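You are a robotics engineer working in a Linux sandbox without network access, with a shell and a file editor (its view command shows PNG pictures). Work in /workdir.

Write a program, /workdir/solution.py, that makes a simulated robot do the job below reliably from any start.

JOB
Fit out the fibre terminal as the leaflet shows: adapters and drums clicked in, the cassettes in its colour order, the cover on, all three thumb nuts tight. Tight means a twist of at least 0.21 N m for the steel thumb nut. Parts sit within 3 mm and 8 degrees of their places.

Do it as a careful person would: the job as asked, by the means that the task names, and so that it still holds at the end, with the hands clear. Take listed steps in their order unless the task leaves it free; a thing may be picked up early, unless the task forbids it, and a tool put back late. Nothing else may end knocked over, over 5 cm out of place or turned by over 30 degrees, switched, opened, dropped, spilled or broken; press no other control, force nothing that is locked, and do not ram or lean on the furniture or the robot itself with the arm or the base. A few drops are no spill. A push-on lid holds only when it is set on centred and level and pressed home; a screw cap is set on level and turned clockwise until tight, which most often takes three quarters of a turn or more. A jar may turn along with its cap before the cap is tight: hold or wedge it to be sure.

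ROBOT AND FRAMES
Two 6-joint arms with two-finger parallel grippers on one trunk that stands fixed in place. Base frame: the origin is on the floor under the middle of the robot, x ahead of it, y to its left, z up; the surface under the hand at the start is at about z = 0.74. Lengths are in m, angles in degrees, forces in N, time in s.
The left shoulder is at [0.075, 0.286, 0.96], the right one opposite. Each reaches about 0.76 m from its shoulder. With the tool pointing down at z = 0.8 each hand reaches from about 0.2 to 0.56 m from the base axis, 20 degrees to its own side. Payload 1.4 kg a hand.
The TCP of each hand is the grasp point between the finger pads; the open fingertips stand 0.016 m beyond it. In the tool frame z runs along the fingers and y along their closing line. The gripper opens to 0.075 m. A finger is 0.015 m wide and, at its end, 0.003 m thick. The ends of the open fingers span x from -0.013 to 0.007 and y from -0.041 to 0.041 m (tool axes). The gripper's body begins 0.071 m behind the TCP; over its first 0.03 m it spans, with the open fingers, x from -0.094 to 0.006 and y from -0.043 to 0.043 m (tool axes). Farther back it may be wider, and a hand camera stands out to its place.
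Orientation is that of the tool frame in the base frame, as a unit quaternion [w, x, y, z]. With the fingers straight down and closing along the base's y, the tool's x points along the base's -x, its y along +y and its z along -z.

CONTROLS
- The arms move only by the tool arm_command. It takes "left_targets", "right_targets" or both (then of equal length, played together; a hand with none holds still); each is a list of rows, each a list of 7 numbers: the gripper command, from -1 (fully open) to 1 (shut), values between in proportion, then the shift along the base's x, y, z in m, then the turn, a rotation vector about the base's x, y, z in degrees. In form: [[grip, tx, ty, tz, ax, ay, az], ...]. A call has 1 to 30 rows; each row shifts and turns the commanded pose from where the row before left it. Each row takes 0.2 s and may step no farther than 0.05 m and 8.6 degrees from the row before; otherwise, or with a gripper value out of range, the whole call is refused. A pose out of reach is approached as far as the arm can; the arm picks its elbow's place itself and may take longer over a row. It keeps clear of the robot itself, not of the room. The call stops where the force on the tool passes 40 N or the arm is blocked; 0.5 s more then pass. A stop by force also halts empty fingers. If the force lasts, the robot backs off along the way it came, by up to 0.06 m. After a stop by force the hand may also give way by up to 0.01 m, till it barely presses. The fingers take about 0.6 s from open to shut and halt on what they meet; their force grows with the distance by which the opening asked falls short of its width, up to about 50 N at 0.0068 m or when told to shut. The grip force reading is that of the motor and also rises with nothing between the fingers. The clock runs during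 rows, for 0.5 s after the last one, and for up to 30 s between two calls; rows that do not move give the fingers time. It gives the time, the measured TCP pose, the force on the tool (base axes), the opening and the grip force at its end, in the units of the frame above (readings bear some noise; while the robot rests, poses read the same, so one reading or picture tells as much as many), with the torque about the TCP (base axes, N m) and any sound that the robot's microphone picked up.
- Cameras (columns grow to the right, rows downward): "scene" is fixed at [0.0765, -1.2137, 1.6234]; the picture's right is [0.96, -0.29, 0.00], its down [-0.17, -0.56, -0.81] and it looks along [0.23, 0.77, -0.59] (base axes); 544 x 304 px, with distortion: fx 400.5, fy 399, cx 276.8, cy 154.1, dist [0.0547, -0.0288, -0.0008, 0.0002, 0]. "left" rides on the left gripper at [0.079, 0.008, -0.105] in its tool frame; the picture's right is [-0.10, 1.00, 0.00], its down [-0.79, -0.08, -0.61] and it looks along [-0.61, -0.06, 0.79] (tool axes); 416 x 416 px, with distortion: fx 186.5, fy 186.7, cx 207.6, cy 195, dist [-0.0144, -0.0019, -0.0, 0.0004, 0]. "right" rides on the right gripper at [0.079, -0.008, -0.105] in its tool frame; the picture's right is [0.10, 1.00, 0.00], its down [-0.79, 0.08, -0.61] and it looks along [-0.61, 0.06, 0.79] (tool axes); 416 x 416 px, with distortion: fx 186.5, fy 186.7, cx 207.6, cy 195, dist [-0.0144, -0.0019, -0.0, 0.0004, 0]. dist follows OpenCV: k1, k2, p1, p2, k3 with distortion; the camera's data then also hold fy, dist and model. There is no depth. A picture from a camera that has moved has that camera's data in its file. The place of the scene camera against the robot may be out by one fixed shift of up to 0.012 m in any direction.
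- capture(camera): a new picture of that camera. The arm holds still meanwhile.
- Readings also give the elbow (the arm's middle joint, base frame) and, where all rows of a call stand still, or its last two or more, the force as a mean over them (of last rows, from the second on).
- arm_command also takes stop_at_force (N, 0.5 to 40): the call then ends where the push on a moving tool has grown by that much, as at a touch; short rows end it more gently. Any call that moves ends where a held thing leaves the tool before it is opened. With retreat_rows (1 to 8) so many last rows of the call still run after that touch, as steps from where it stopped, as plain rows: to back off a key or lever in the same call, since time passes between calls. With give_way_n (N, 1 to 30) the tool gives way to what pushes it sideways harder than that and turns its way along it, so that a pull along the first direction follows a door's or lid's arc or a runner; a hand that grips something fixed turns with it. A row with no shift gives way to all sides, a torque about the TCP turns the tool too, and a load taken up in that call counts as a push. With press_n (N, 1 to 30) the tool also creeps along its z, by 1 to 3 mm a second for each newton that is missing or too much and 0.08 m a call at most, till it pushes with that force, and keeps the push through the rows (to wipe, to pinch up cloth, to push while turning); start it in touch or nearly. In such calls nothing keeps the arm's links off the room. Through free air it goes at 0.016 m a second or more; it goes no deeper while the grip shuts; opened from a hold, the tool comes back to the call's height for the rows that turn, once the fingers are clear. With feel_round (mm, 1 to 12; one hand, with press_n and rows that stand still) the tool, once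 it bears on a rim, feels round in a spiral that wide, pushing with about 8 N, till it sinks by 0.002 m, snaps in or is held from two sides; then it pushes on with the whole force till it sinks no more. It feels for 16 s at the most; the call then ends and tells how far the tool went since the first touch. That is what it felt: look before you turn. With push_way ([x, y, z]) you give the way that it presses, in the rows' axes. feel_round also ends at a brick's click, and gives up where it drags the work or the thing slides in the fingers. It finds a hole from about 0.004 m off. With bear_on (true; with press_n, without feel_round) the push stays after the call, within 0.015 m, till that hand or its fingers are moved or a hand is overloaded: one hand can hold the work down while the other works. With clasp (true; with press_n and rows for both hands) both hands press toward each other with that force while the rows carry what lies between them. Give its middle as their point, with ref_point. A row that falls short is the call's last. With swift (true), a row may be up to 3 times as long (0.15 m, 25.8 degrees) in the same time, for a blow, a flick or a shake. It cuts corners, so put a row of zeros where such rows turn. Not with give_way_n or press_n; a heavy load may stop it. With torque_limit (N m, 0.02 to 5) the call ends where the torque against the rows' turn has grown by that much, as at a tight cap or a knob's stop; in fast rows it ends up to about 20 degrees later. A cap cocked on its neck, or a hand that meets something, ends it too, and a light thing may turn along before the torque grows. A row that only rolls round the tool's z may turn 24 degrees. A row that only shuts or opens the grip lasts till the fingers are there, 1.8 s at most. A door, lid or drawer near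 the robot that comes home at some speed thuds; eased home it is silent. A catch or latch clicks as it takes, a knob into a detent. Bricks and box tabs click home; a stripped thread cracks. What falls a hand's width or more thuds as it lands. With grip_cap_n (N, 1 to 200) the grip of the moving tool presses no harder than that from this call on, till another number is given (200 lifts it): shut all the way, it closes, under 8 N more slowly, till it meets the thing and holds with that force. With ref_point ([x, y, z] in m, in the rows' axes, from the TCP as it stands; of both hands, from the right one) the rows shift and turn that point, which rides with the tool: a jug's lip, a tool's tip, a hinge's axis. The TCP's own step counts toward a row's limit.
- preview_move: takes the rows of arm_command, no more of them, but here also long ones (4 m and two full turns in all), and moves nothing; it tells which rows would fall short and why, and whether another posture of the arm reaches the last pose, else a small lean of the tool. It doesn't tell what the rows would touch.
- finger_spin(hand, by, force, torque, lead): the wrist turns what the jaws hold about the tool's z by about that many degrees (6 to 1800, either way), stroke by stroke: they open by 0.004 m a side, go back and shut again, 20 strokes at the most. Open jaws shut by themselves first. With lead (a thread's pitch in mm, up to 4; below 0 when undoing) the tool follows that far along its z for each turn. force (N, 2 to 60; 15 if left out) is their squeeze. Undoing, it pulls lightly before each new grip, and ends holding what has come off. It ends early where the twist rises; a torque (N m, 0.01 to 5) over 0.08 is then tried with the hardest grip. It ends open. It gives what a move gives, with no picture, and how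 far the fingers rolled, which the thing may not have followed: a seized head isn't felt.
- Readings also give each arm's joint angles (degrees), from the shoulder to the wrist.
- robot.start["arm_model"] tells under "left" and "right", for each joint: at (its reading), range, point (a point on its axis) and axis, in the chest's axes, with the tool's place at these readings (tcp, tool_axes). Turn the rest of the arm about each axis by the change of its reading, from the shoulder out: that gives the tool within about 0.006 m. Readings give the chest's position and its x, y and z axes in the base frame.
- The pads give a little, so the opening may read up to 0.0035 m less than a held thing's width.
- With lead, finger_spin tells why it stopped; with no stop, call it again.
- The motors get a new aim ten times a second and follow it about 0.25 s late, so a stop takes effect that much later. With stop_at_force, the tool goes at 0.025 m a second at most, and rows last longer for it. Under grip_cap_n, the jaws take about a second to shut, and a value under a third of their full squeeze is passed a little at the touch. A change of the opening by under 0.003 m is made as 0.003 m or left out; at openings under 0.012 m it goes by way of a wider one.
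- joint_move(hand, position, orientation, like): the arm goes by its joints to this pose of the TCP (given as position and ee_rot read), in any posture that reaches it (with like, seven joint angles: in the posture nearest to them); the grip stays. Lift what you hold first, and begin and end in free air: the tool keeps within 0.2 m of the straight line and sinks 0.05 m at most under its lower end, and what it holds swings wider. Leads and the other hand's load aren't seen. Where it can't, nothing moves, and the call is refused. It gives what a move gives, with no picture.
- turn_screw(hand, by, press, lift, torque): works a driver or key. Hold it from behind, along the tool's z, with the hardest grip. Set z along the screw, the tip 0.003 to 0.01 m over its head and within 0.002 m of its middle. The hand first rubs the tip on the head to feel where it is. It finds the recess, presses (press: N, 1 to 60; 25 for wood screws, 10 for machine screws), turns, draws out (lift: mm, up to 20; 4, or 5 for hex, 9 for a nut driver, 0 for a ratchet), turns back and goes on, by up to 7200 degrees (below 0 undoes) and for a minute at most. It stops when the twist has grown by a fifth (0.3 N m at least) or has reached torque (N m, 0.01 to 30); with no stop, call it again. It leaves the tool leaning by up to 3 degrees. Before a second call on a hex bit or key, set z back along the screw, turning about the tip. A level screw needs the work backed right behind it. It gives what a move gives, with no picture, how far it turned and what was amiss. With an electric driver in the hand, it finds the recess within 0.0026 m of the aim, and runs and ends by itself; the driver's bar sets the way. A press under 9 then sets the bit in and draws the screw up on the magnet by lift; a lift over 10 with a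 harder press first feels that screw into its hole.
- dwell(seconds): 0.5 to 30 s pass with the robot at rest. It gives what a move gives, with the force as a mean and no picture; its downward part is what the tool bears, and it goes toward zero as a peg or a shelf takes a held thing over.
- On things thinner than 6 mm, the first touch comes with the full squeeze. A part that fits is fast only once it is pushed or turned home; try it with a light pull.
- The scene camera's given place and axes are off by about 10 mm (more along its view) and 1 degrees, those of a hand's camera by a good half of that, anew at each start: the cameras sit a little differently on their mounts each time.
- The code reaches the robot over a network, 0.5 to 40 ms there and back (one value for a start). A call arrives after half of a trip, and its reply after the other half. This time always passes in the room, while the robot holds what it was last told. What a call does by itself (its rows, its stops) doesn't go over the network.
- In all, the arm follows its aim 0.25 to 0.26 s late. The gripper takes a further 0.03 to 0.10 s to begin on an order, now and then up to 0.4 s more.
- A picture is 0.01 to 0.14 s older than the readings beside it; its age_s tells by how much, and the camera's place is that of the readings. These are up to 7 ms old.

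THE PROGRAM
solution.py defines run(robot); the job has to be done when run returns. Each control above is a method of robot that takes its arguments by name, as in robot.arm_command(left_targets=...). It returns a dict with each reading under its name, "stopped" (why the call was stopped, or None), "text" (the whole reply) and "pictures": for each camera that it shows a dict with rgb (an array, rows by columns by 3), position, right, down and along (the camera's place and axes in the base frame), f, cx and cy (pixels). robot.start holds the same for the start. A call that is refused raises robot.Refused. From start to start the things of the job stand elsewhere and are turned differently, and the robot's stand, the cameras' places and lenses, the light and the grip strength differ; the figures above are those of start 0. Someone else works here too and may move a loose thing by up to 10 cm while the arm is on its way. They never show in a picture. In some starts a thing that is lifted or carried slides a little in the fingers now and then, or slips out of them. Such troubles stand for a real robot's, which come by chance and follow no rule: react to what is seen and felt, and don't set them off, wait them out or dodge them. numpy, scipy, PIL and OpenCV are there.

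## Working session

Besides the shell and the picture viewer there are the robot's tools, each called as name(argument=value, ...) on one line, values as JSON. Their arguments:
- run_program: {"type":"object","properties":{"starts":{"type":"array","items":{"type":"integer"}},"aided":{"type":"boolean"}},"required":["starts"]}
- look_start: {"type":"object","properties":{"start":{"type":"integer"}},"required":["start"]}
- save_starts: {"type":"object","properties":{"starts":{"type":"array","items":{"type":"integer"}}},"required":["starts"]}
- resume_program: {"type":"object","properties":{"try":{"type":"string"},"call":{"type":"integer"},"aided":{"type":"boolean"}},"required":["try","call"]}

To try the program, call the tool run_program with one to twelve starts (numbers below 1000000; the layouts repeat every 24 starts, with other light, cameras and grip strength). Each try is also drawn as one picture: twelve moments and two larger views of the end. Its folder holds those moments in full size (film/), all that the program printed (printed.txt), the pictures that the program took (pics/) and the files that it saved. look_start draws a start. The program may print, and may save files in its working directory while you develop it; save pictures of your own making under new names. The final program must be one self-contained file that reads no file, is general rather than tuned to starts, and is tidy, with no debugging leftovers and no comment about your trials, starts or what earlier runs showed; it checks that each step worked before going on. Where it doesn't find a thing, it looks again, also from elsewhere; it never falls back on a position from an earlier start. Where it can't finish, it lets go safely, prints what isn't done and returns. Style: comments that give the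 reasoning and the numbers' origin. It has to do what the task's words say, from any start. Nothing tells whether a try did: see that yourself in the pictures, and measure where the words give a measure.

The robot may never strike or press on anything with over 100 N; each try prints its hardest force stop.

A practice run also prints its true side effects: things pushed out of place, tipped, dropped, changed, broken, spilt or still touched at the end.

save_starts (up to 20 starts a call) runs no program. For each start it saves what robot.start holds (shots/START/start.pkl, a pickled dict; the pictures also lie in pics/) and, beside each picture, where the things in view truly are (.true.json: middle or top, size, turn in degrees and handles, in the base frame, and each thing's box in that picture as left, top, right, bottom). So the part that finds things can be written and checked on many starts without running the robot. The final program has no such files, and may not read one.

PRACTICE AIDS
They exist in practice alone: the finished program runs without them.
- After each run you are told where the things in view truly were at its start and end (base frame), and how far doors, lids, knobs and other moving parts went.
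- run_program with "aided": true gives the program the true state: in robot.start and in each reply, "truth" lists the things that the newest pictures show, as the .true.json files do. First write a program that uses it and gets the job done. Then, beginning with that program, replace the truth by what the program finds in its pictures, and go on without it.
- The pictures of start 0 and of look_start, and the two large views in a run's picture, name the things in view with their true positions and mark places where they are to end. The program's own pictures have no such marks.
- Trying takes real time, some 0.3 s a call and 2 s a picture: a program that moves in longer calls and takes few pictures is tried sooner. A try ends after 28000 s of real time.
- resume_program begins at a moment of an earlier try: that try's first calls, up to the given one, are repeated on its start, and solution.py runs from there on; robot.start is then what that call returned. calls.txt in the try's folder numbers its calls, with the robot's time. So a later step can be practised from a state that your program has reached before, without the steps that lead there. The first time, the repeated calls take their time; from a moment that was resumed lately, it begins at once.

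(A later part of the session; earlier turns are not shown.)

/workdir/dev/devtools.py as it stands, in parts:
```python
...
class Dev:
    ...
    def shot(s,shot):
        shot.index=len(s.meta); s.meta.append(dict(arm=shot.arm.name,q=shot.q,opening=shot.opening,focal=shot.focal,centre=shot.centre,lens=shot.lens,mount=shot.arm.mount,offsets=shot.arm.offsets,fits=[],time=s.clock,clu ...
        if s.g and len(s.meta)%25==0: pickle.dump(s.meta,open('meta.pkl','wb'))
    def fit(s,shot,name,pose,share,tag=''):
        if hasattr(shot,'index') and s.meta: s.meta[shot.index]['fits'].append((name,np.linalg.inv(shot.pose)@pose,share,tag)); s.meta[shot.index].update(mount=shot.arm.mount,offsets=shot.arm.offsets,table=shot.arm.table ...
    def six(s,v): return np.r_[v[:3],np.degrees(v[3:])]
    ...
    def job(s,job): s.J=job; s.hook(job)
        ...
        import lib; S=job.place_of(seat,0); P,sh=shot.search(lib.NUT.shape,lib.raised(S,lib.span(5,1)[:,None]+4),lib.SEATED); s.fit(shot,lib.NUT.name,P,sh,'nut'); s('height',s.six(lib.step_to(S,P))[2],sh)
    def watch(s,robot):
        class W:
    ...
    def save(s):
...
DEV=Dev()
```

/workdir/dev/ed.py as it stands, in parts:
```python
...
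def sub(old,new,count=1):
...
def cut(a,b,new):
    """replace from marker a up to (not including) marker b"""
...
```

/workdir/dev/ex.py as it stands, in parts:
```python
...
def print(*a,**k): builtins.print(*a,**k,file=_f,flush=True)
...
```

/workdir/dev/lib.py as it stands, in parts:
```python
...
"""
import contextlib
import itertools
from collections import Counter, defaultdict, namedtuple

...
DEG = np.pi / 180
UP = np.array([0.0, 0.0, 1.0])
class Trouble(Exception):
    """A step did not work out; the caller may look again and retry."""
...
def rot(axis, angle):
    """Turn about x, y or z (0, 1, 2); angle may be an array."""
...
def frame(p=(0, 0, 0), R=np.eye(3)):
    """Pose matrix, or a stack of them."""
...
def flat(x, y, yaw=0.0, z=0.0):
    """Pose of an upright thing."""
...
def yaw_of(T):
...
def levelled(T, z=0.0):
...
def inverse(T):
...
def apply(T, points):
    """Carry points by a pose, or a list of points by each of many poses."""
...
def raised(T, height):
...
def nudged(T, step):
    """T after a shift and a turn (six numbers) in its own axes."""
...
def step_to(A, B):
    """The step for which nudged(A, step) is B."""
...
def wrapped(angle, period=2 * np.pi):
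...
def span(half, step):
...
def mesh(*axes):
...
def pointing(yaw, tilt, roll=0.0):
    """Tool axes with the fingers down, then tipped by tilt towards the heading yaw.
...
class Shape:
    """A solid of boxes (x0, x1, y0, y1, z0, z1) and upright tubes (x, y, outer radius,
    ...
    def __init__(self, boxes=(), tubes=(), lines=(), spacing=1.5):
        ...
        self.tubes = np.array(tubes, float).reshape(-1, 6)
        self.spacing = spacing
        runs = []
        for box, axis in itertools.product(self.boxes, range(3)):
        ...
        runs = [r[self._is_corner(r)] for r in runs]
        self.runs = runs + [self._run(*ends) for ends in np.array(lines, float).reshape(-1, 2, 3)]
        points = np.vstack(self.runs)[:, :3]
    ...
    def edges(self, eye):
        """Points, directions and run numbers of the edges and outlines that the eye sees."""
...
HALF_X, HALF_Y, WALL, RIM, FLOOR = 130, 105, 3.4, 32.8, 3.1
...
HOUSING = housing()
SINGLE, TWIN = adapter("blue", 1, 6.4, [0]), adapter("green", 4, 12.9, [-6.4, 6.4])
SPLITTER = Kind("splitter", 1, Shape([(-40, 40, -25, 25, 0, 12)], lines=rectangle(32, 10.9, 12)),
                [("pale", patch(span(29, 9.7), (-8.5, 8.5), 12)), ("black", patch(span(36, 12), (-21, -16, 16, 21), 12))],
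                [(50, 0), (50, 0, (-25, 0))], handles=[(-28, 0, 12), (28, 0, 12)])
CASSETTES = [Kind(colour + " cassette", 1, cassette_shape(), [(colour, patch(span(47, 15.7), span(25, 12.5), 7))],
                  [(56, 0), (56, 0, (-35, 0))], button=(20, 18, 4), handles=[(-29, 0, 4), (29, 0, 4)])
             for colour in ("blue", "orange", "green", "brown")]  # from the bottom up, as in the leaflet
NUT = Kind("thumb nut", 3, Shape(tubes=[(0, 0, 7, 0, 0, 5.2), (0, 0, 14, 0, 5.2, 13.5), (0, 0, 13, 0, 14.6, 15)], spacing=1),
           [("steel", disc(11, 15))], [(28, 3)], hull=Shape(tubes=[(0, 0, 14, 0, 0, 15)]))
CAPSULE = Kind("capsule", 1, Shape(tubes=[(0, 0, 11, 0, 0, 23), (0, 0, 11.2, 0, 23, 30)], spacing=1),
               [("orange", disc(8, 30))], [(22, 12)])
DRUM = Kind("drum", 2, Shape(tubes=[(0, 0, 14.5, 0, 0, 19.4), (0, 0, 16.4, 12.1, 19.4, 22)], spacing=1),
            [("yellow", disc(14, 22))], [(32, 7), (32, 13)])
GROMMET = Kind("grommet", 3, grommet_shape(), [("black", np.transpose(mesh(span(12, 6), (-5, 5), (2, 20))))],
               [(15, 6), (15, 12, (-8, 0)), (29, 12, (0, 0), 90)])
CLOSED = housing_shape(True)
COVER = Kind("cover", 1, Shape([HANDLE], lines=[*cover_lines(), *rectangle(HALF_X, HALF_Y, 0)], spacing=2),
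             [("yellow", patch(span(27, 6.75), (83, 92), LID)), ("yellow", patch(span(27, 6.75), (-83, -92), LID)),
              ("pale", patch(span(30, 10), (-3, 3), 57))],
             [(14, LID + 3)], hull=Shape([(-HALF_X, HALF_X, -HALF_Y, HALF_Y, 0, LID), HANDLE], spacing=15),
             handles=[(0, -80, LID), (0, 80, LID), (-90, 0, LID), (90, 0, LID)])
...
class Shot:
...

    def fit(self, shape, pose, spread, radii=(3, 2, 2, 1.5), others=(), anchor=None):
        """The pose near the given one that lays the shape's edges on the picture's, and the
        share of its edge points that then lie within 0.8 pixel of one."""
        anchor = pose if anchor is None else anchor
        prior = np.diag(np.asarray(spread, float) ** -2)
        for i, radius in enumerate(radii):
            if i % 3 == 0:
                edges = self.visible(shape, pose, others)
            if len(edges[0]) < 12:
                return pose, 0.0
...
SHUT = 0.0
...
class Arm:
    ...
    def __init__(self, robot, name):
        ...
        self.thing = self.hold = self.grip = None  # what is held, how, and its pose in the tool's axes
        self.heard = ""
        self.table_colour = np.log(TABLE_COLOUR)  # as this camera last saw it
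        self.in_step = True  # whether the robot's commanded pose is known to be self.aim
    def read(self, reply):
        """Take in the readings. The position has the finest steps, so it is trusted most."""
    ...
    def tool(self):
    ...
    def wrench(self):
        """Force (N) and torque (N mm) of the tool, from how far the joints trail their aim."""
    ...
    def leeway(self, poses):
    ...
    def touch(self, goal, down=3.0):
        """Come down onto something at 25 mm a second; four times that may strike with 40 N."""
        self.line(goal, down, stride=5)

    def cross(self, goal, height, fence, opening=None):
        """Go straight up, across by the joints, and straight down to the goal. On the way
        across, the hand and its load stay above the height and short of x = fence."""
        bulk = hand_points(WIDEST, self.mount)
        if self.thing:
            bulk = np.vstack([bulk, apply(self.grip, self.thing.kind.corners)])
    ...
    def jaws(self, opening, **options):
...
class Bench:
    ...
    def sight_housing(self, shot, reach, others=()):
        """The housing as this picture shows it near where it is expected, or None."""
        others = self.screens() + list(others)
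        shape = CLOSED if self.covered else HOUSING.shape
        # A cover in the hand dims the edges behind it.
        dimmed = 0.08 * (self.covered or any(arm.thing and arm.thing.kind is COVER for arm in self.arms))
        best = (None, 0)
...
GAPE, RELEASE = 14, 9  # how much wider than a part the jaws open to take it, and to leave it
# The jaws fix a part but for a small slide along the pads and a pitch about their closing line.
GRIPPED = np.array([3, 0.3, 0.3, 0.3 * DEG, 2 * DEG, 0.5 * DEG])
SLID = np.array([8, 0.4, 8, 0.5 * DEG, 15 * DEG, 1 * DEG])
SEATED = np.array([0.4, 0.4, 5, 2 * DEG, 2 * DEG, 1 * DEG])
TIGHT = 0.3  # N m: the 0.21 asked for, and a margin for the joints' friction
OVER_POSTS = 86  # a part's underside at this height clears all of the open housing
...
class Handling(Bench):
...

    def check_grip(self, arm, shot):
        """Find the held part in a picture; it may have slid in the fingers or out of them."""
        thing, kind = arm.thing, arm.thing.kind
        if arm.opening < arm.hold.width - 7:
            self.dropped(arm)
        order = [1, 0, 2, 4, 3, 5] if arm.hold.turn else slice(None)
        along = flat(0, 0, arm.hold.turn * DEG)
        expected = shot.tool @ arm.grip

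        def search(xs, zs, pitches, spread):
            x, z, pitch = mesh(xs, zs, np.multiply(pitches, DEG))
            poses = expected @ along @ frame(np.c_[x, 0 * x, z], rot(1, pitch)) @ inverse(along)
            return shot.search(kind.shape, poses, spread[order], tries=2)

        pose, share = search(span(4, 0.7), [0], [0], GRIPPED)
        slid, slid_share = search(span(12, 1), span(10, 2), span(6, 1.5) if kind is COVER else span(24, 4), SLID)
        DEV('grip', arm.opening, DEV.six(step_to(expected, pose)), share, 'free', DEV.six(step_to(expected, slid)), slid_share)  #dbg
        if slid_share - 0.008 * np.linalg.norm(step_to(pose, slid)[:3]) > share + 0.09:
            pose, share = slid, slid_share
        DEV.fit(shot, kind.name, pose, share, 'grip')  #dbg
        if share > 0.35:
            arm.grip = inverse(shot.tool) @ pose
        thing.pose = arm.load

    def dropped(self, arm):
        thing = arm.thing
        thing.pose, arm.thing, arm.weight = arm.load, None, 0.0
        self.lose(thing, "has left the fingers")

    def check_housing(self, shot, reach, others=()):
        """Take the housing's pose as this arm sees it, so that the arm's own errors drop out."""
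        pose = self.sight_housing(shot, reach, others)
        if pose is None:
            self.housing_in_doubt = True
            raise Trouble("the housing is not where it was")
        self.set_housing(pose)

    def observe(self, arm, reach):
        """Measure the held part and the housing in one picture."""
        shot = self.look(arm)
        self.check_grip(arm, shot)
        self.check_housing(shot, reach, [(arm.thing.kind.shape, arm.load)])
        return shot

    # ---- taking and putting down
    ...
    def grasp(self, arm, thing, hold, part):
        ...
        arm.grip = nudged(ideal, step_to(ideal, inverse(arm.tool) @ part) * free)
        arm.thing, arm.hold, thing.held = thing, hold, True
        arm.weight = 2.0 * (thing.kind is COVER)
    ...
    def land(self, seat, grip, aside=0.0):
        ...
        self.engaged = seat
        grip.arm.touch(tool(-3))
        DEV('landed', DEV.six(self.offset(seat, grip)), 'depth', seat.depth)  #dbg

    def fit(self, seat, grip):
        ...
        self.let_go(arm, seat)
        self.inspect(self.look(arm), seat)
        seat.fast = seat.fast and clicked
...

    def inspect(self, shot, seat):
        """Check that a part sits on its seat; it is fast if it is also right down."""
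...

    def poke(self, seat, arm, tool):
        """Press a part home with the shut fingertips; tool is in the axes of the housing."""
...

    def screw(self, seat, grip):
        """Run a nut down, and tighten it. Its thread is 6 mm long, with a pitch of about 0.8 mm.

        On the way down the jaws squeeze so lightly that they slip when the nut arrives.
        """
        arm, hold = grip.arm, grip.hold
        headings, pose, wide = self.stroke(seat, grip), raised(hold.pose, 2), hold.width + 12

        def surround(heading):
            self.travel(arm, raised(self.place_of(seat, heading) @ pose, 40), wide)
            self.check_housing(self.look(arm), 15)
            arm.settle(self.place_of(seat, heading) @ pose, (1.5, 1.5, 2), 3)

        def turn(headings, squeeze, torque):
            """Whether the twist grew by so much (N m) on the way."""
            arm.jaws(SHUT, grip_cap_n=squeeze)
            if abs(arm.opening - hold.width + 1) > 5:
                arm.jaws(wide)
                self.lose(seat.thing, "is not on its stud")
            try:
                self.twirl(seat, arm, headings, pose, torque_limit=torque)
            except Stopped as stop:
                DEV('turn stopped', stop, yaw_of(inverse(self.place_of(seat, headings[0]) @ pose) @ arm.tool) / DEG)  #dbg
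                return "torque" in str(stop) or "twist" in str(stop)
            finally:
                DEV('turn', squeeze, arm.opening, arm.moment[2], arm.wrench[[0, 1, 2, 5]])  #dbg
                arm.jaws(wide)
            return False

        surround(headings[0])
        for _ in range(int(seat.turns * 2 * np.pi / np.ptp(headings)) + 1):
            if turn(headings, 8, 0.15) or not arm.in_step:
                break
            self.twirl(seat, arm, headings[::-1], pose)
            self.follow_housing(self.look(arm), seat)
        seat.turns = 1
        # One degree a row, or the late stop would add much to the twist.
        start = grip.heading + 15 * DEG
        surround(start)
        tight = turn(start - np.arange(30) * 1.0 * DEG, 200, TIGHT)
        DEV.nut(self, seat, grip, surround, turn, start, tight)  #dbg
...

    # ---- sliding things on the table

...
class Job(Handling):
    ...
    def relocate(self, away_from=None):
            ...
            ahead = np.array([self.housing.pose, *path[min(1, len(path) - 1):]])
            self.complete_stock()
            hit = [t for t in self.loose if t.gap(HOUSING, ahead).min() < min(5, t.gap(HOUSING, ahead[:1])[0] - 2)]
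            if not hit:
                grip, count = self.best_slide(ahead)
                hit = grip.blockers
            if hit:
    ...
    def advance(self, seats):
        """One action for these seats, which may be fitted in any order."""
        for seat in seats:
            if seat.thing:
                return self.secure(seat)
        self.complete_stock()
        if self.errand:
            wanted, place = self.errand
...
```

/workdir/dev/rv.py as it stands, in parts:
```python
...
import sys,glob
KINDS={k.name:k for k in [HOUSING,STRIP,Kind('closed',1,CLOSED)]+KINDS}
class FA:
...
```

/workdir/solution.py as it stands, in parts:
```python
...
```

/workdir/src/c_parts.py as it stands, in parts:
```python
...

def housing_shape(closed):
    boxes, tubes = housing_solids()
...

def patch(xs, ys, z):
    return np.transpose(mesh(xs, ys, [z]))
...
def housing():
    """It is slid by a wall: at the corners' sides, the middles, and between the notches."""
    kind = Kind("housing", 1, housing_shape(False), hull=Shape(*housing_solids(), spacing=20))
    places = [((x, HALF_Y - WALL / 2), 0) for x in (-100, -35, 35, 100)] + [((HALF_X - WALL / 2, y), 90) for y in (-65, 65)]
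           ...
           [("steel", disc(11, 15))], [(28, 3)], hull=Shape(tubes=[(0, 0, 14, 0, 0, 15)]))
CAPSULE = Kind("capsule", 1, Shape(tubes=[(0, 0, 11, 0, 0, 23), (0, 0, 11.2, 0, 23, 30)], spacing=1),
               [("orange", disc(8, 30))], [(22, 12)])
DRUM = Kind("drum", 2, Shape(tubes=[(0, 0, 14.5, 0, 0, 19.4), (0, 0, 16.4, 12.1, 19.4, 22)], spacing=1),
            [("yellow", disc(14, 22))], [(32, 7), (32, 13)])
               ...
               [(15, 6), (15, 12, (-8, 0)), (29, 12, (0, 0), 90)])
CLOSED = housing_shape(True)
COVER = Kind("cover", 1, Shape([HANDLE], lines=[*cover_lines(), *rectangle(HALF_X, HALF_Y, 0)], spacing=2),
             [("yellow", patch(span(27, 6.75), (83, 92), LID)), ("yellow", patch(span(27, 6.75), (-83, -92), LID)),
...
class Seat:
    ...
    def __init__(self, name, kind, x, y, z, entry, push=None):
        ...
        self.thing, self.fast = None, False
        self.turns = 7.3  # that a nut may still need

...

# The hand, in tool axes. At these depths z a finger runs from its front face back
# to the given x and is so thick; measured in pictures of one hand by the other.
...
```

View /workdir/v/a.png

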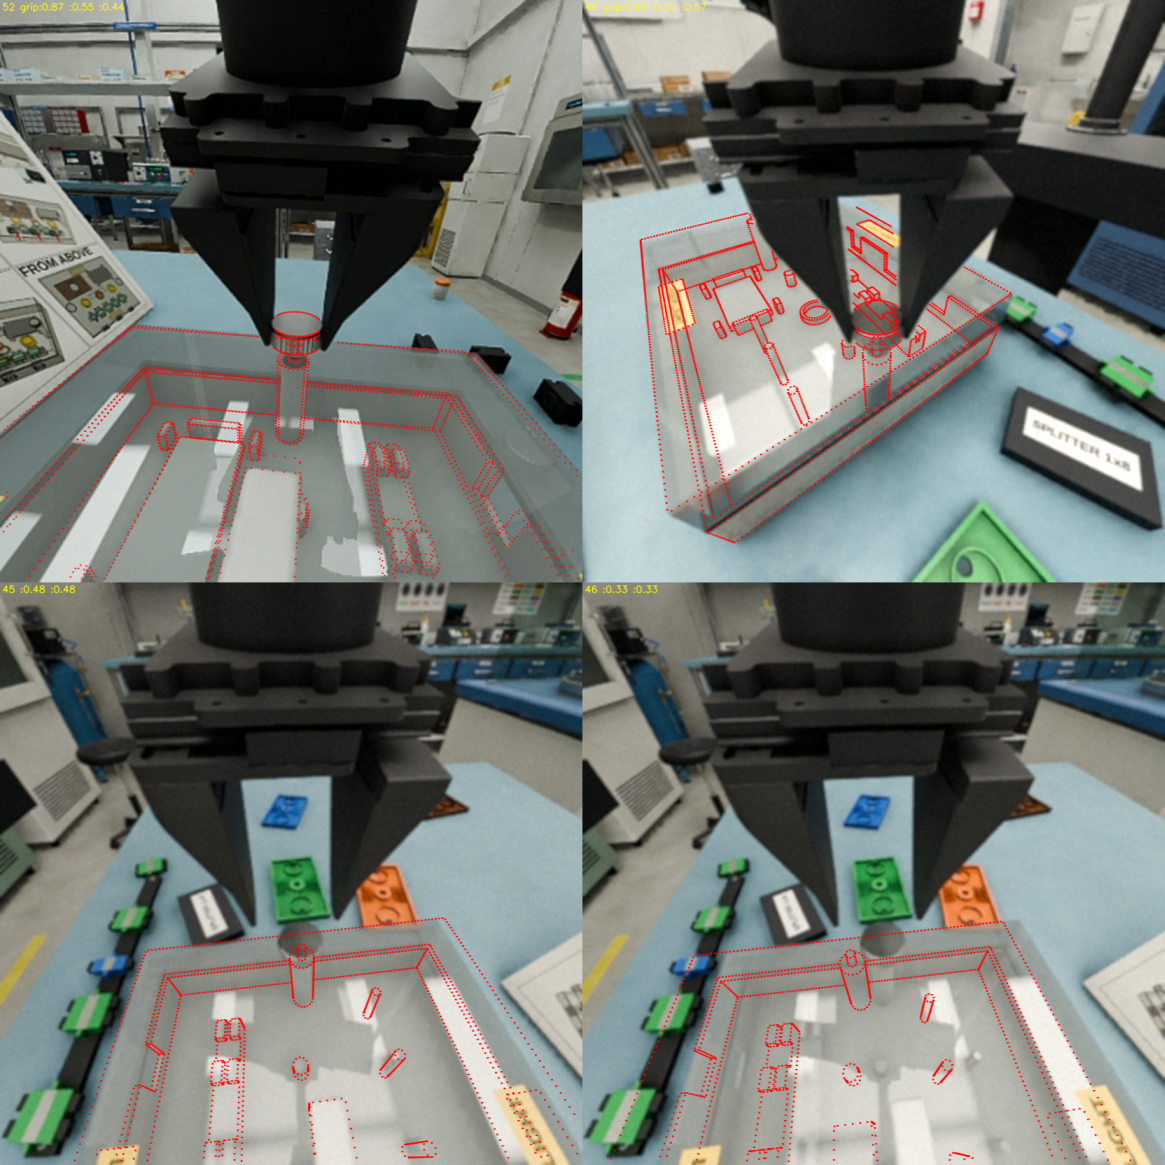

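```bash
cd /workdir/runs; cat 01[3-8]_*/log.txt | grep INSPECT | sed -E 's/^\[[^]]*\] INSPECT //; s/ +/ /g; s/\[ /[/; s/adapter [2-5]/twin/; s/(left|right) //; s/grommet ./grommet/' | python -c "
import sys,re,collections,numpy as np
D=collections.defaultdict(list)
for l in sys.stdin:
    n,r=l.split('['); v=[float(x) for x in r.replace(']',' ').split()]; D[n].append(v)
for n,v in D.items():
    v=np.array(v); print(n,len(v),'share',np.sort(v[:,6])[[0,len(v)//4,len(v)//2,-1]],'dz',np.sort(v[:,2])[[0,len(v)//2,-1]],'xy max',abs(v[:,:2]).max(0),'tilt',abs(v[:,3:5]).max(0))
"
```

```text
cover  11 share [0.78 0.82 0.82 0.9 ] dz [-0.1 -0.   0.3] xy max [0.4 0.1] tilt [0.3 0.1]
cover nut  17 share [0.08 0.7  0.73 0.93] dz [-2.9  5.3  7. ] xy max [0.4 0.5] tilt [3.4 3.4]
blue cassette  6 share [0.67 0.74 0.75 0.81] dz [-0.2  0.   0.3] xy max [0.3 0.5] tilt [0.6 0.2]
orange cassette  6 share [0.66 0.7  0.79 0.86] dz [-0.5  0.2  0.6] xy max [0.6 0.4] tilt [0.4 0.5]
green cassette  5 share [0.65 0.69 0.76 0.81] dz [-0.1  0.1  0.2] xy max [0.2 0.6] tilt [0.9 0.5]
brown cassette  4 share [0.61 0.72 0.8  0.8 ] dz [0.3 0.3 0.6] xy max [0.4 0.5] tilt [1.  0.5]
stack nut  2 share [0.72 0.72 0.75 0.75] dz [6.2 6.4 6.4] xy max [0.3 0.1] tilt [1.7 3.2]
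adapter 1  4 share [0.9  0.92 0.94 0.95] dz [-0.1  0.1  0.5] xy max [0.1 0.2] tilt [0.4 0.8]
twin  16 share [0.92 0.93 0.94 0.97] dz [-0.3  0.2  0.4] xy max [0.2 0.2] tilt [0.6 1.1]
splitter  4 share [0.85 0.86 0.87 0.89] dz [-1.2 -0.8 -0.1] xy max [0.2 0.3] tilt [0.6 0.2]
capsule  6 share [0.26 0.28 0.38 0.43] dz [-2.   4.7  5.7] xy max [0.1 0. ] tilt [0.5 0.8]
drum  7 share [0.77 0.81 0.82 0.92] dz [-0.5  0.1  1.5] xy max [0.1 0.2] tilt [0.3 0.5]
grommet  5 share [0.87 0.95 0.96 0.98] dz [-1.1 -0.7 -0.3] xy max [0.1 0.2] tilt [0.8 0.4]
```

```bash
cd /workdir/dev; cat > /tmp/e.py <<'E'
from ed import *
# models
sub('''Shape(tubes=[(0, 0, 11, 0, 0, 23), (0, 0, 11.2, 0, 23, 30)], spacing=1),
               [("orange", disc(8, 30))], [(22, 12)])''','''Shape(tubes=[(0, 0, 10.55, 0, 1.1, 24.4), (0, 0, 10.85, 0, 24.4, 28.9), (0, 0, 9.45, 0, 29.6, 30)], spacing=1),
               [("orange", disc(8, 30))], [(22, 12)], hull=Shape(tubes=[(0, 0, 11, 0, 0, 30)]))''')
sub("(0, 0, 14.5, 0, 0, 19.4), (0, 0, 16.4, 12.1, 19.4, 22)","(0, 0, 14.5, 0, 0, 19.9), (0, 0, 16.25, 11.6, 19.9, 22.1)")
sub('''        self.spacing = spacing
        runs = []''','''        self.lines = np.array(lines, float).reshape(-1, 2, 3)
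        self.spacing = spacing
        runs = []''')
sub("for ends in np.array(lines, float).reshape(-1, 2, 3)]","for ends in self.lines]")
cut("def housing_shape(closed):","def patch(",'''def housing_shape():
    boxes, tubes = housing_solids()
    return Shape([(-HALF_X, HALF_X, -HALF_Y, HALF_Y, 0, FLOOR), *boxes], tubes, spacing=2.5)


''')
sub("housing_shape(False)","housing_shape()")
sub("CLOSED = housing_shape(True)\n","")
sub("self.turns = 7.3  # that a nut may still need","self.turns = 6.6  # that a nut may still need")
sub('''# The hand, in tool axes.''','''@functools.cache
def assembly(*seats):
    """The housing with the parts of these seats, as one shape."""
    parts = [(HOUSING.shape, np.zeros(3))] + [(seat.kind.shape, seat.pose[:3, 3]) for seat in seats]
    return Shape(np.vstack([shape.boxes + place[:, None] for shape, place in parts]),
                 np.vstack([shape.tubes + (x, y, 0, 0, z, z) for shape, (x, y, z) in parts]),
                 np.vstack([shape.lines + place for shape, place in parts]), spacing=2.5)


# The hand, in tool axes.''')
sub("import contextlib\n","import contextlib\nimport functools\n")
sub('''        others = self.screens() + list(others)
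        shape = CLOSED if self.covered else HOUSING.shape
        # A cover in the hand dims the edges behind it.
''','''        # The cover dims the housing's own edges, so under it the coloured parts are fitted too.
        inside = [thing for thing in self.things if self.covered and thing.seat and thing.seat.fast]
        shape = assembly(*(thing.seat for thing in inside))
        others = self.screens(*inside) + list(others)
''')
sub('''share of its edge points that then lie within 0.8 pixel of one."""
        anchor = pose if anchor is None else anchor
        prior = np.diag(np.asarray(spread, float) ** -2)
''','''share of its edge points that then lie within 0.8 pixel of one.

        The spread is six numbers in the shape's axes, or six steps that are each as likely.
        """
        anchor, spread = pose, np.diag(spread) if np.ndim(spread) == 1 else np.array(spread)
        prior = np.linalg.inv(spread.T @ spread)
''')
sub("radii=(3, 2, 2, 1.5), others=(), anchor=None):","radii=(3, 2, 2, 1.5), others=()):")
# touch
sub('''        """Come down onto something at 25 mm a second; four times that may strike with 40 N."""
        self.line(goal, down, stride=5)
''','''        """Come down onto something at 25 mm a second; four times that may strike with 40 N.

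        The push is added only then, as in free air it would bend the wrist aside.
        """
        self.line(goal, stride=5)
        if down:
            self.line(goal, down, stride=5)
''')
sub('''        self.heard = ""
''','''        self.seen = None  # that pose as pictures show it, with their errors
        self.heard = ""
''')
# grip
cut("# The jaws fix a part but for a small slide","SEATED =",'''# The jaws fix a part but for a slide between the pads and a pitch about their closing line.
# Spreads in level axes at the pads: for fitting a picture, and of what is likely to be the case.
BETWEEN_PADS = np.array([8, 0.4, 8, 0.5 * DEG, 15 * DEG, 1 * DEG])
AS_TAKEN = np.array([2, 0.5, 1, 0.3 * DEG, 1.2 * DEG, 0.5 * DEG])
AS_BEFORE = np.array([0.3, 0.2, 0.5, 0.2 * DEG, 1 * DEG, 0.2 * DEG])
SLID = np.array([2, 0.5, 6, 0.3 * DEG, 12 * DEG, 0.5 * DEG])
''')
cut("    def check_grip(self, arm, shot):","    def dropped(",'''    def check_grip(self, arm, shot):
        """Find the held part in a picture; it may have slid in the fingers or out of them."""
        if arm.opening < arm.hold.width - 7:
            self.dropped(arm)
        kind, fresh = arm.thing.kind, arm.seen is None
        pads = frame([0, 0, 8], pointing(0, arm.hold.tilt * DEG).T)
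        part = inverse(pads) @ (arm.grip if fresh else arm.seen)
        spread = [step_to(part, nudged(np.eye(4), step) @ part) for step in np.diag(BETWEEN_PADS)]

        def search(xs, zs, pitches):
            x, z, pitch = mesh(xs, zs, np.multiply(pitches, DEG))
            poses = shot.tool @ pads @ frame(np.c_[x, 0 * x, z], rot(1, pitch)) @ part
            pose, share = shot.search(kind.shape, poses, spread, tries=2)
            change = step_to(np.eye(4), inverse(shot.tool @ pads) @ pose @ inverse(part))
            return share - 0.006 * np.linalg.norm(change[:3]) - 0.002 * abs(change[4]) / DEG, change, pose

        near = search(span(4, 0.7) if fresh else [0], [0], [0])
        far = search(span(12, 1), span(10, 2), span(6, 1.5) if kind is COVER else span(24, 4))
        merit, change, pose = far if far[0] > near[0] + 0.05 else near
        DEV.fit(shot, kind.name, pose, merit, 'grip')  #dbg
        if merit > 0.35:
            step = self.believed(change, kind, (inverse(pads) @ arm.mount)[:3, 3], AS_TAKEN if fresh else AS_BEFORE)
            DEV('grip', kind.name, arm.opening, DEV.six(change), near[0], far[0], '=>', DEV.six(step))  #dbg
            move = nudged(pads, step) @ inverse(pads)
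            arm.grip, arm.seen = move @ arm.grip, inverse(shot.tool) @ pose if fresh else move @ arm.seen
        else:  #dbg
            DEV('grip unseen', kind.name, arm.opening, near[0], far[0])  #dbg
        arm.thing.pose = arm.load

    @staticmethod
    def believed(change, kind, sight, usual):
        """The likeliest true step behind one that a picture shows: a usual one or, once in twenty, a slide.

        A picture places a part to 0.5 mm across the line of sight; its distance and tilt
        it judges by the outline, and so the worse the smaller the part is.
        """
        noise = np.diag(np.repeat([0.5, 45 * DEG / kind.radius], 3) ** 2)
        noise[:3, :3] += np.outer(sight, sight) / (sight @ sight) * (0.5 + 70 / kind.radius) ** 2
        options = []
        for spread, odds in ((usual, 1), (SLID, 0.05)):
            total = noise + np.diag(spread ** 2)
            pull = np.linalg.solve(total, change)
            options.append((change @ pull + np.linalg.slogdet(total)[1] - 2 * np.log(odds), spread ** 2 * pull))
        return min(options, key=lambda option: option[0])[1]

''')
sub("arm.thing, arm.hold, thing.held = thing, hold, True","arm.thing, arm.hold, arm.seen, thing.held = thing, hold, None, True")
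sub("TIGHT = 0.3  # N m: the 0.21 asked for, and a margin for the joints' friction","TIGHT = 0.35  # N m: the 0.21 asked for, and a margin for the joints' friction")
sub('''        self.check_housing(shot, reach, [(arm.thing.kind.shape, arm.load)])
''','''        self.check_housing(shot, reach, [(arm.thing.kind.shape, arm.load)])
        DEV.truly(self, arm)  #dbg
''')
sub('''        grip.arm.touch(tool(-3))
''','''        grip.arm.touch(tool(-3), 2 if seat.kind is NUT else 3)
''')
sub('''        for seat in seats:
            if seat.thing:
                return self.secure(seat)
        self.complete_stock()
''','''        self.complete_stock()
        for seat in seats:
            if seat.thing:
                return self.secure(seat)
''')
# nuts
cut("    def screw(self, seat, grip):","    # ---- sliding things",'''    def screw(self, seat, grip):
        """Run a nut down, and tighten it. Its thread is 6.5 mm long, with a pitch of 1 mm.

        On the way down the jaws squeeze so lightly that they slip when the nut arrives.
        """
        arm, hold = grip.arm, grip.hold
        headings, pose, wide = self.stroke(seat, grip), raised(hold.pose, 2), hold.width + 12

        def surround(heading):
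            self.travel(arm, raised(self.place_of(seat, heading) @ pose, 40), wide)
            self.follow_nut(self.look(arm), seat, 15)
            arm.settle(self.place_of(seat, heading) @ pose, (1.5, 1.5, 2), 3)

        def turn(headings, squeeze, torque, down=0.0):
            """Whether the twist grew by so much (N m) on the way."""
            arm.jaws(SHUT, grip_cap_n=squeeze)
            if abs(arm.opening - hold.width + 1) > 5:
                arm.jaws(wide)
                self.lose(seat.thing, "is not on its stud")
            try:
                if down:
                    arm.line(arm.goal, down, stride=12)
                self.twirl(seat, arm, headings, pose, down, torque_limit=torque)
                if down:
                    arm.line(arm.goal, stride=12)
            except Stopped as stop:
                DEV('turn stopped', stop, yaw_of(inverse(self.place_of(seat, headings[0]) @ pose) @ arm.tool) / DEG)  #dbg
                return "torque" in str(stop)
            finally:
                DEV('turn', squeeze, arm.opening, arm.moment[2], arm.wrench[[0, 1, 2, 5]])  #dbg
                arm.jaws(wide)
            return False

        surround(headings[0])
        for _ in range(int(seat.turns * 2 * np.pi / np.ptp(headings)) + 1):
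            turn(headings, 8, 0.15)
            seat.turns = max(seat.turns - np.ptp(headings) / (2 * np.pi), 0.5)
            if not arm.in_step:
                break
            self.twirl(seat, arm, headings[::-1], pose)
            self.follow_nut(self.look(arm), seat, 5)
        # One degree a row, or the late stop would add much to the twist. The push keeps
        # the housing from turning along.
        start = grip.heading + 15 * DEG
        surround(start)
        tight = turn(start - np.arange(30) * 1.0 * DEG, 200, TIGHT, 14)
        DEV.nut(self, seat, grip, surround, turn, start, tight)  #dbg
        arm.line(raised(arm.goal, 35))
        self.inspect(arm, seat)
        seat.fast = seat.fast and tight

    def follow_nut(self, shot, seat, reach):
        """The housing may creep under the strokes. Where too little of it shows, it
        will do that the nut is still seen on its place."""
        pose = self.sight_housing(shot, reach)
        if pose is not None:
            self.set_housing(pose)
            DEV('height', DEV.six(self.on_seat(shot, seat)[0])[2])  #dbg
        elif self.on_seat(shot, seat)[1] < 0.5:
            self.housing_in_doubt = True
            raise Trouble("the housing is not where it was")

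''')
cut("    def inspect(self, shot, seat):","    def poke(",'''    def on_seat(self, shot, seat):
        """How far off its seat a picture shows a part, and the share of its edges that agree."""
        thing = seat.thing
        others = self.screens(thing) + [(HOUSING.shape, self.housing.pose)]
        heights = np.arange(-1, seat.depth + 2)[:, None]
        pose, share = shot.search(seat.kind.shape, raised(thing.pose, heights), SEATED, others)
        DEV.fit(shot, seat.kind.name, pose, share, 'seated')  #dbg
        return step_to(thing.pose, pose), share

    def inspect(self, arm, seat):
        """Check that a part sits on its seat, if need be from two more sides; it is fast if it is also right down.

        Seated parts show over 0.6 of their edges, tipped ones under 0.45.
        """
        seat.fast, share = False, None
        for turn in (None, 50, -50):
            shot = self.look(arm) if turn is None else self.look_at(arm, seat.thing.pose[:3, 3], 190, turn)
            pose = self.sight_housing(shot, 7.5 if turn is None else 15)
            if pose is not None:
                self.set_housing(pose)
                miss, share = self.on_seat(shot, seat)
                DEV('INSPECT', seat.name, DEV.six(miss), share)  #dbg
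                self.set_housing(levelled(pose))
                if share > 0.53:
                    seat.fast = miss[2] < 2.5
                    return
        if share is None:
            self.housing_in_doubt = True
            raise Trouble("the housing is not where it was")
        self.lose(seat.thing, "is not on its seat")

''')
sub("self.inspect(self.look(arm), seat)","self.inspect(arm, seat)",0)
E
python /tmp/e.py; python - <<'E'
s=open('/workdir/dev/devtools.py').read()
s=s.replace("    def watch(s,robot):",'''    def truly(s,job,arm):
        "estimated and true place of the held part's middle in the housing's axes, turned to the hand's heading"
        import lib
        if not s.truth: return
        L=s.truth if isinstance(s.truth,list) else s.truth.get('things',[]); k=arm.thing.kind
        H=next((t for t in L if 'housing' in t['name']),None); key={'blue adapter':'single','green adapter':'twin'}.get(k.name,k.name.split()[0] if 'cass' in k.name else k.name.split()[-1])
        mid=lib.apply(arm.load,[0,0,k.height/2]); C=[t for t in L if key in t['name'] and ('cass' in t['name'])==('cass' in k.name)]
        if not H or not C: return
        t=min(C,key=lambda t:np.linalg.norm(np.multiply(t['centre'],1e3)-lib.TABLE-mid)); c=np.multiply(t['centre'],1e3)-lib.TABLE
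        if np.linalg.norm(c-mid)>40: return
        w=lib.yaw_of(job.housing.pose); w=w+lib.wrapped(np.radians(H['yaw'])-w,np.pi); Ht=lib.flat(H['centre'][0]*1e3,H['centre'][1]*1e3,w)
        e=lib.apply(lib.inverse(job.housing.pose),mid)-lib.apply(lib.inverse(Ht),c); h=lib.yaw_of(lib.inverse(job.housing.pose)@arm.tool)
        s('truly',k.name,e@lib.rot(2,h),'tilt',t['tilt'],'est',np.degrees(np.arccos(min(1,(lib.inverse(job.housing.pose)@arm.load)[2,2]))))
    def watch(s,robot):''')
s=s.replace("s.meta.append(dict(arm=","s.meta.append(dict(truth=s.truth,scene=s.scene(),arm=")
s=s.replace("    def fit(s,shot","    def scene(s):\n        j=getattr(s,'J',None); return j and dict(H=j.housing.pose,things=[(t.kind.name,t.pose,t.seat and t.seat.name,t.held) for t in j.things],fixtures=[(t.kind.name,t.pose) for t in j.fixtures],table=j.table)\n    def fit(s,shot",1)
open('/workdir/dev/devtools.py','w').write(s)
s=open('/workdir/dev/rv.py').read()
s=s.replace("Kind('closed',1,CLOSED)","Kind('closed',1,assembly(*sum(leaflet_steps()[:-1],[])))")
open('/workdir/dev/rv.py','w').write(s)
E
cd ..; ./build; python -c "import sys; sys.path.insert(0,'dev'); import lib, time; t=time.time(); s=lib.assembly(*sum(lib.leaflet_steps()[:-1],[])); print(time.time()-t,len(s.boxes),sum(map(len,s.runs))); t=time.time(); print(len(s.edges(lib.np.array([0,-100,200.]))[0]),time.time()-t)"; python --version
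```

```text
Python 3.13.15Traceback (most recent call last):
  File "/tmp/e.py", line 1, in <module>
    from ed import *
ModuleNotFoundError: No module named 'ed'
Traceback (most recent call last):
  File "<string>", line 1, in <module>
    import sys; sys.path.insert(0,'dev'); import lib, time; t=time.time(); s=lib.assembly(*sum(lib.leaflet_steps()[:-1],[])); print(time.time()-t,len(s.boxes),sum(map(len,s.runs))); t=time.time(); print(len(s.edges(lib.np.array([0,-100,200.]))[0]),time.time()-t)
                                                                             ^^^^^^^^^^^^
AttributeError: module 'lib' has no attribute 'assembly'
```

```bash
cd /workdir/dev; export OMP_NUM_THREADS=1 OPENBLAS_NUM_THREADS=1; PYTHONPATH=. python /tmp/e.py; cd ..; ./build; python -c "import sys; sys.path.insert(0,'dev'); import lib, time; t=time.time(); s=lib.assembly(*sum(lib.leaflet_steps()[:-1],[])); print(time.time()-t,len(s.boxes),sum(map(len,s.runs))); t=time.time(); print(len(s.edges(lib.np.array([0,-100,200.]))[0]),time.time()-t)"; cat dev/gs2.py | head -30; which pyflakes; python -m pyflakes --version
```

```text
0.7892568111419678 93 9780
4643 0.21790671348571777
from rv import *
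import re
R=defaultdict(list); G=[]
for f in sorted(glob.glob('/workdir/runs/018*/log.txt')):
    run=f.split('/')[3]; M=meta(run)[0]; n=9
    for l in open(f):
        m=re.match(r'\[(\d+)s c(\d+) p(\d+)\] (.*)',l)
        if not m: continue
        t=m[4]
        if t.startswith('took'): kind=t.split(' error')[0][5:]; n=0; took=[float(x) for x in re.findall(r'-?\d+\.?\d*',t)]
        if t.startswith('grip'):
            n+=1
            v=[float(x) for x in re.findall(r'-?\d+\.?\d*',t)]; a,sa,b,sb=np.array(v[1:7]),v[7],np.array(v[8:14]),v[14]
            T=[x for x in M[int(m[3])]['fits'] if x[3]=='grip'][0][1]
            acc=sb-0.008*np.linalg.norm((a-b)[:3])>sa+.09; s=(b if acc else a).copy(); s[3:]*=DEG
            E=T@inverse(nudged(np.eye(4),s))
            G.append((run,int(m[3]),kind,n,E))
            if n==1:
                top=np.array([0,0,KINDS[kind].height]); eye=inverse(E)[:3,3]; w=top-eye; w/=np.linalg.norm(w); u=np.array([-w[2],0,w[0]])
                d=apply(nudged(np.eye(4),np.r_[b[:3],b[3:]*DEG]),top)-top
                R[kind].append((d@u,d@w,b[4],np.degrees(np.arctan2(w[0],-w[2])),sb,v[0]))
pickle.dump(G,open('grips018.pkl','wb'))
for k,v in R.items():
    v=np.array(v); print(k,len(v),'median u,w,pitch,view,share,open',np.median(v,0),'sd',1.48*np.median(abs(v-np.median(v,0)),0)[:3]); 
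    if k in('drum','grommet','thumb nut','capsule'): print('   u',v[:,0],'\n   w',v[:,1],'\n   v',v[:,3].round())which: no pyflakes in (/usr/local/sbin:/usr/local/bin:/usr/sbin:/usr/bin:/sbin:/bin)
python3.13: No module named pyflakes
```

```bash
cd /workdir/dev; cat > x6.py <<'E'
from lib import *; import lib,os
N=int(os.getcwd().split('start')[-1].split('/')[0]) if 'start' in os.getcwd() else 0
rng=np.random.default_rng(N)
A,C=(216,220,224,235),(219,231); CAP=900
def nut(job,seat,grip,surround,turn,start,tight):
    arm,hold=grip.arm,grip.hold; pose=raised(hold.pose,2); DEV('TEST',seat.name,tight)
    if not tight: return
    surround(start); arm.jaws(SHUT,grip_cap_n=200); h=lambda: yaw_of(inverse(job.place_of(seat,start))@arm.tool@inverse(pose)); arm.line(arm.goal,22,stride=12)
    for tw in [0,200,200,400,400,0,600,600,800,800,1000,1000,1300,1300,1600,1600,0]:
        t=job.place_of(seat,start+h())@pose; arm.goal=t; a=arm.aim_for(t,(0,0,-22),-tw); arm.play([a,a])
        DEV('twist',tw,round(h()/DEG,2),'moment',arm.moment[2],'w',arm.wrench[[0,1,2,5]])
    arm.line(arm.goal,stride=12); arm.jaws(hold.width+12)
def drop(job,kind,seats):
    opts=[(p.cost,t,p) for t in job.loose if t.kind is kind for p in job.picks(t) if not p.blockers and p.hold.tilt<=28 and not p.hold.rough]
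    seat=rng.choice([s for s in seats if s.kind is kind]); mode=rng.choice(['guide','above','far'],p=[.3,.25,.45]); best=None
    for k in range(30):
        off=rng.normal(0,1.5,2) if mode!='far' and k<1 else rng.uniform(-90,90,2)*[1,.7]-seat.pose[:2,3]*.8
        near=mode!='far' and k<1
        z=seat.pose[2,3]+seat.depth+6 if near and mode=='guide' else max(OVER_POSTS,seat.pose[2,3]+seat.depth+22) if near else CROSSING
        for c,t,p in sorted(opts,key=lambda o:o[0]):
            P=job.housing.pose@flat(*(seat.pose[:2,3]+off),0 if near else rng.uniform(0,6.3),z)@p.hold.poses; l=p.arm.leeway(P)
            if l.max()>8: best=t,p,P[l.argmax()]@inverse(p.hold.pose); break
        if best: break
    if not best: return
    t,p,P=best; arm=p.arm; job.take(t,p); job.travel(arm,raised(P@inverse(arm.grip),30))
    if near:
        L=inverse(job.housing.pose)@P; job.observe(arm,15); arm.settle(job.housing.pose@L@inverse(arm.grip),tries=2)
    else: arm.line(P@inverse(arm.grip))
    place=arm.load; arm.jaws(min(p.hold.width+25,75)); arm.thing=None; arm.weight=0; job.forget(t)
    DEV('DROP',kind.name,'|',mode if near else 'far','|',*place[:3,3])
    for turn in (0,60,-60): job.look_at(arm,place[:3,3]*[1,1,0]+15*UP,230+100*(kind is COVER),turn)
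    if kind is COVER: raise KeyboardInterrupt
def hook(job):
    seats=sum(job.steps,[]); work=job.work; adv=job.advance
    def advance(s):
        if DEV.clock>CAP-60: raise KeyboardInterrupt
        adv(s)
    job.advance=advance; job.finish=lambda: None
    def w():
        if N in A: job.steps=job.steps[2:8]; work(); todo=[NUT,NUT,GROMMET,GROMMET]
        elif N in C: job.steps=[job.steps[1],job.steps[7][:1],job.steps[9],job.steps[10][:1]]; work(); todo=[NUT,NUT]; seats[:]=seats[-2:]
        else: job.get_bearings(); todo=list(rng.permutation([TWIN,TWIN,SINGLE,NUT,NUT,CAPSULE,DRUM,DRUM,GROMMET,GROMMET]))+list(rng.permutation([SPLITTER,*CASSETTES[N%2::2]]))+[COVER]; todo=todo if N%3 else todo[-4:-1]+todo[:-4]+[COVER]
        for kind in todo:
            if DEV.clock<CAP-50 and job.attempt(job.recover): job.attempt(lambda: drop(job,kind,seats))
    job.work=w
def run(robot):
    DEV.hook=hook; DEV.nut=nut; lib.print=lambda *a: None
    try: lib.run(robot)
    except KeyboardInterrupt: DEV.save()
E
cd ..; sed -i 's/x5/x6/' solution.py; sed -i 's/CAP=900/CAP=300 if N==240 else 900/' dev/x6.py; cat solution.py
```

```text
import sys; sys.path.insert(0,'/workdir/dev')
from x6 import run
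```

run_program(starts=[240], aided=true)

```text
start 240: the program ran to its end; ended at 253 s after 147 calls; force stops 0; side effects: none; picture: runs/019_start240/film.png
truly, at the start (base frame, m): terminal housing middle [0.488, -0.126, 0.777], turned -92.0 degrees; splitter cartridge middle [0.274, 0.298, 0.746], turned -131.0 degrees; blue splice cassette middle [0.378, 0.112, 0.744], turned -78.0 degrees; orange splice cassette middle [0.603, 0.083, 0.744], turned -146.0 degrees; green splice cassette middle [0.406, 0.239, 0.744], turned -73.0 degrees; brown splice cassette middle [0.537, 0.223, 0.744], turned -63.0 degrees; desiccant capsule middle [0.259, -0.522, 0.755], turned -138.0 degrees; cable grommet middle [0.296, -0.338, 0.751], turned 178.0 degrees; cable grommet middle [0.354, -0.348, 0.751], turned 82.0 degrees; cable grommet middle [0.271, -0.285, 0.751], turned -99.0 degrees; clear cover middle [0.511, -0.419, 0.768], turned -94.0 degrees; single adapter middle [0.295, 0.033, 0.753], turned -90.0 degrees; twin adapter middle [0.294, 0.134, 0.753], turned -102.0 degrees; twin adapter middle [0.295, 0.078, 0.753], turned -90.0 degrees; twin adapter middle [0.295, -0.008, 0.753], turned -90.0 degrees; twin adapter middle [0.327, -0.141, 0.745], turned -104.0 degrees
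truly, at the end (base frame, m): terminal housing middle [0.488, -0.126, 0.777], turned -92.0 degrees; splitter cartridge middle [0.274, 0.298, 0.746], turned -131.0 degrees; blue splice cassette middle [0.544, -0.069, 0.798], turned -81.0 degrees; orange splice cassette middle [0.603, 0.083, 0.744], turned -146.0 degrees; green splice cassette middle [0.495, -0.061, 0.776], turned 3.0 degrees; brown splice cassette middle [0.537, 0.223, 0.744], turned -63.0 degrees; desiccant capsule middle [0.259, -0.522, 0.755], turned -138.0 degrees; cable grommet middle [0.296, -0.338, 0.751], turned 178.0 degrees; cable grommet middle [0.354, -0.348, 0.751], turned 82.0 degrees; cable grommet middle [0.271, -0.285, 0.751], turned -99.0 degrees; clear cover middle [0.511, -0.419, 0.768], turned -94.0 degrees; single adapter middle [0.295, 0.033, 0.753], turned -90.0 degrees; twin adapter middle [0.294, 0.134, 0.753], turned -102.0 degrees; twin adapter middle [0.295, 0.078, 0.753], turned -90.0 degrees; twin adapter middle [0.295, -0.008, 0.753], turned -90.0 degrees; twin adapter middle [0.327, -0.141, 0.745], turned -104.0 degrees
```

```bash
cd /workdir/dev; ./lg 019_start240 150 400; grep HEARD ../runs/019_start240/log.txt
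```

```text
[157s c92 p28] refind green cassette [-3.9 -1.4 0 0 0 0.5] 0.88
[165s c96 p29] refind green cassette [-1.7 -0.7 0 0 0 -0.1] 0.87
[170s c100 p29] took green cassette error -1.82 55.1 [0.8 0 0.7 0 -0.2 0]
[172s c103 p30] grip green cassette 55.1 [5 0 -1.9 -0.4 0.2 0] 0.81 0.8 => [2.6 0.1 -0.6 -0.1 0.1 0]
[177s c106 p30] DROP green cassette | far | 485.56 -33.36 113.65
[197s c114 p32] still moving [-0.5 0.6 -1.5]
[210s c120 p34] refind blue cassette [3.2 3 0 0 0 0.3] 0.84
[221s c124 p35] refind blue cassette [0.4 0.2 0 0 0 -0.1] 0.76
[226s c128 p35] took blue cassette error 3.0 55.1 [-0.8 0 0.3 0 0.6 0]
[228s c131 p36] grip blue cassette 55.1 [-2.4 0 -1 0 -0.9 0] 0.72 0.72 => [-2.2 0 -0.8 0 -0.6 0]
[232s c134 p37] grip blue cassette 55.1 [-0.1 -0.1 0.2 0 -0.1 -0.1] 0.75 0.75 => [0 0 0.1 0 0 0]
[232s c134 p37] housing [-1.1 0.3 0.5 0.1 0.5 0.1] 0.86
[232s c134 p37] truly blue cassette [-0.7 -0.5 -1] tilt 0 est 0.66
[236s c137 p37] DROP blue cassette | guide | 536.51 -61.16 59.07
[253s c147 p40] cpu 65.95 wall 407.55
```

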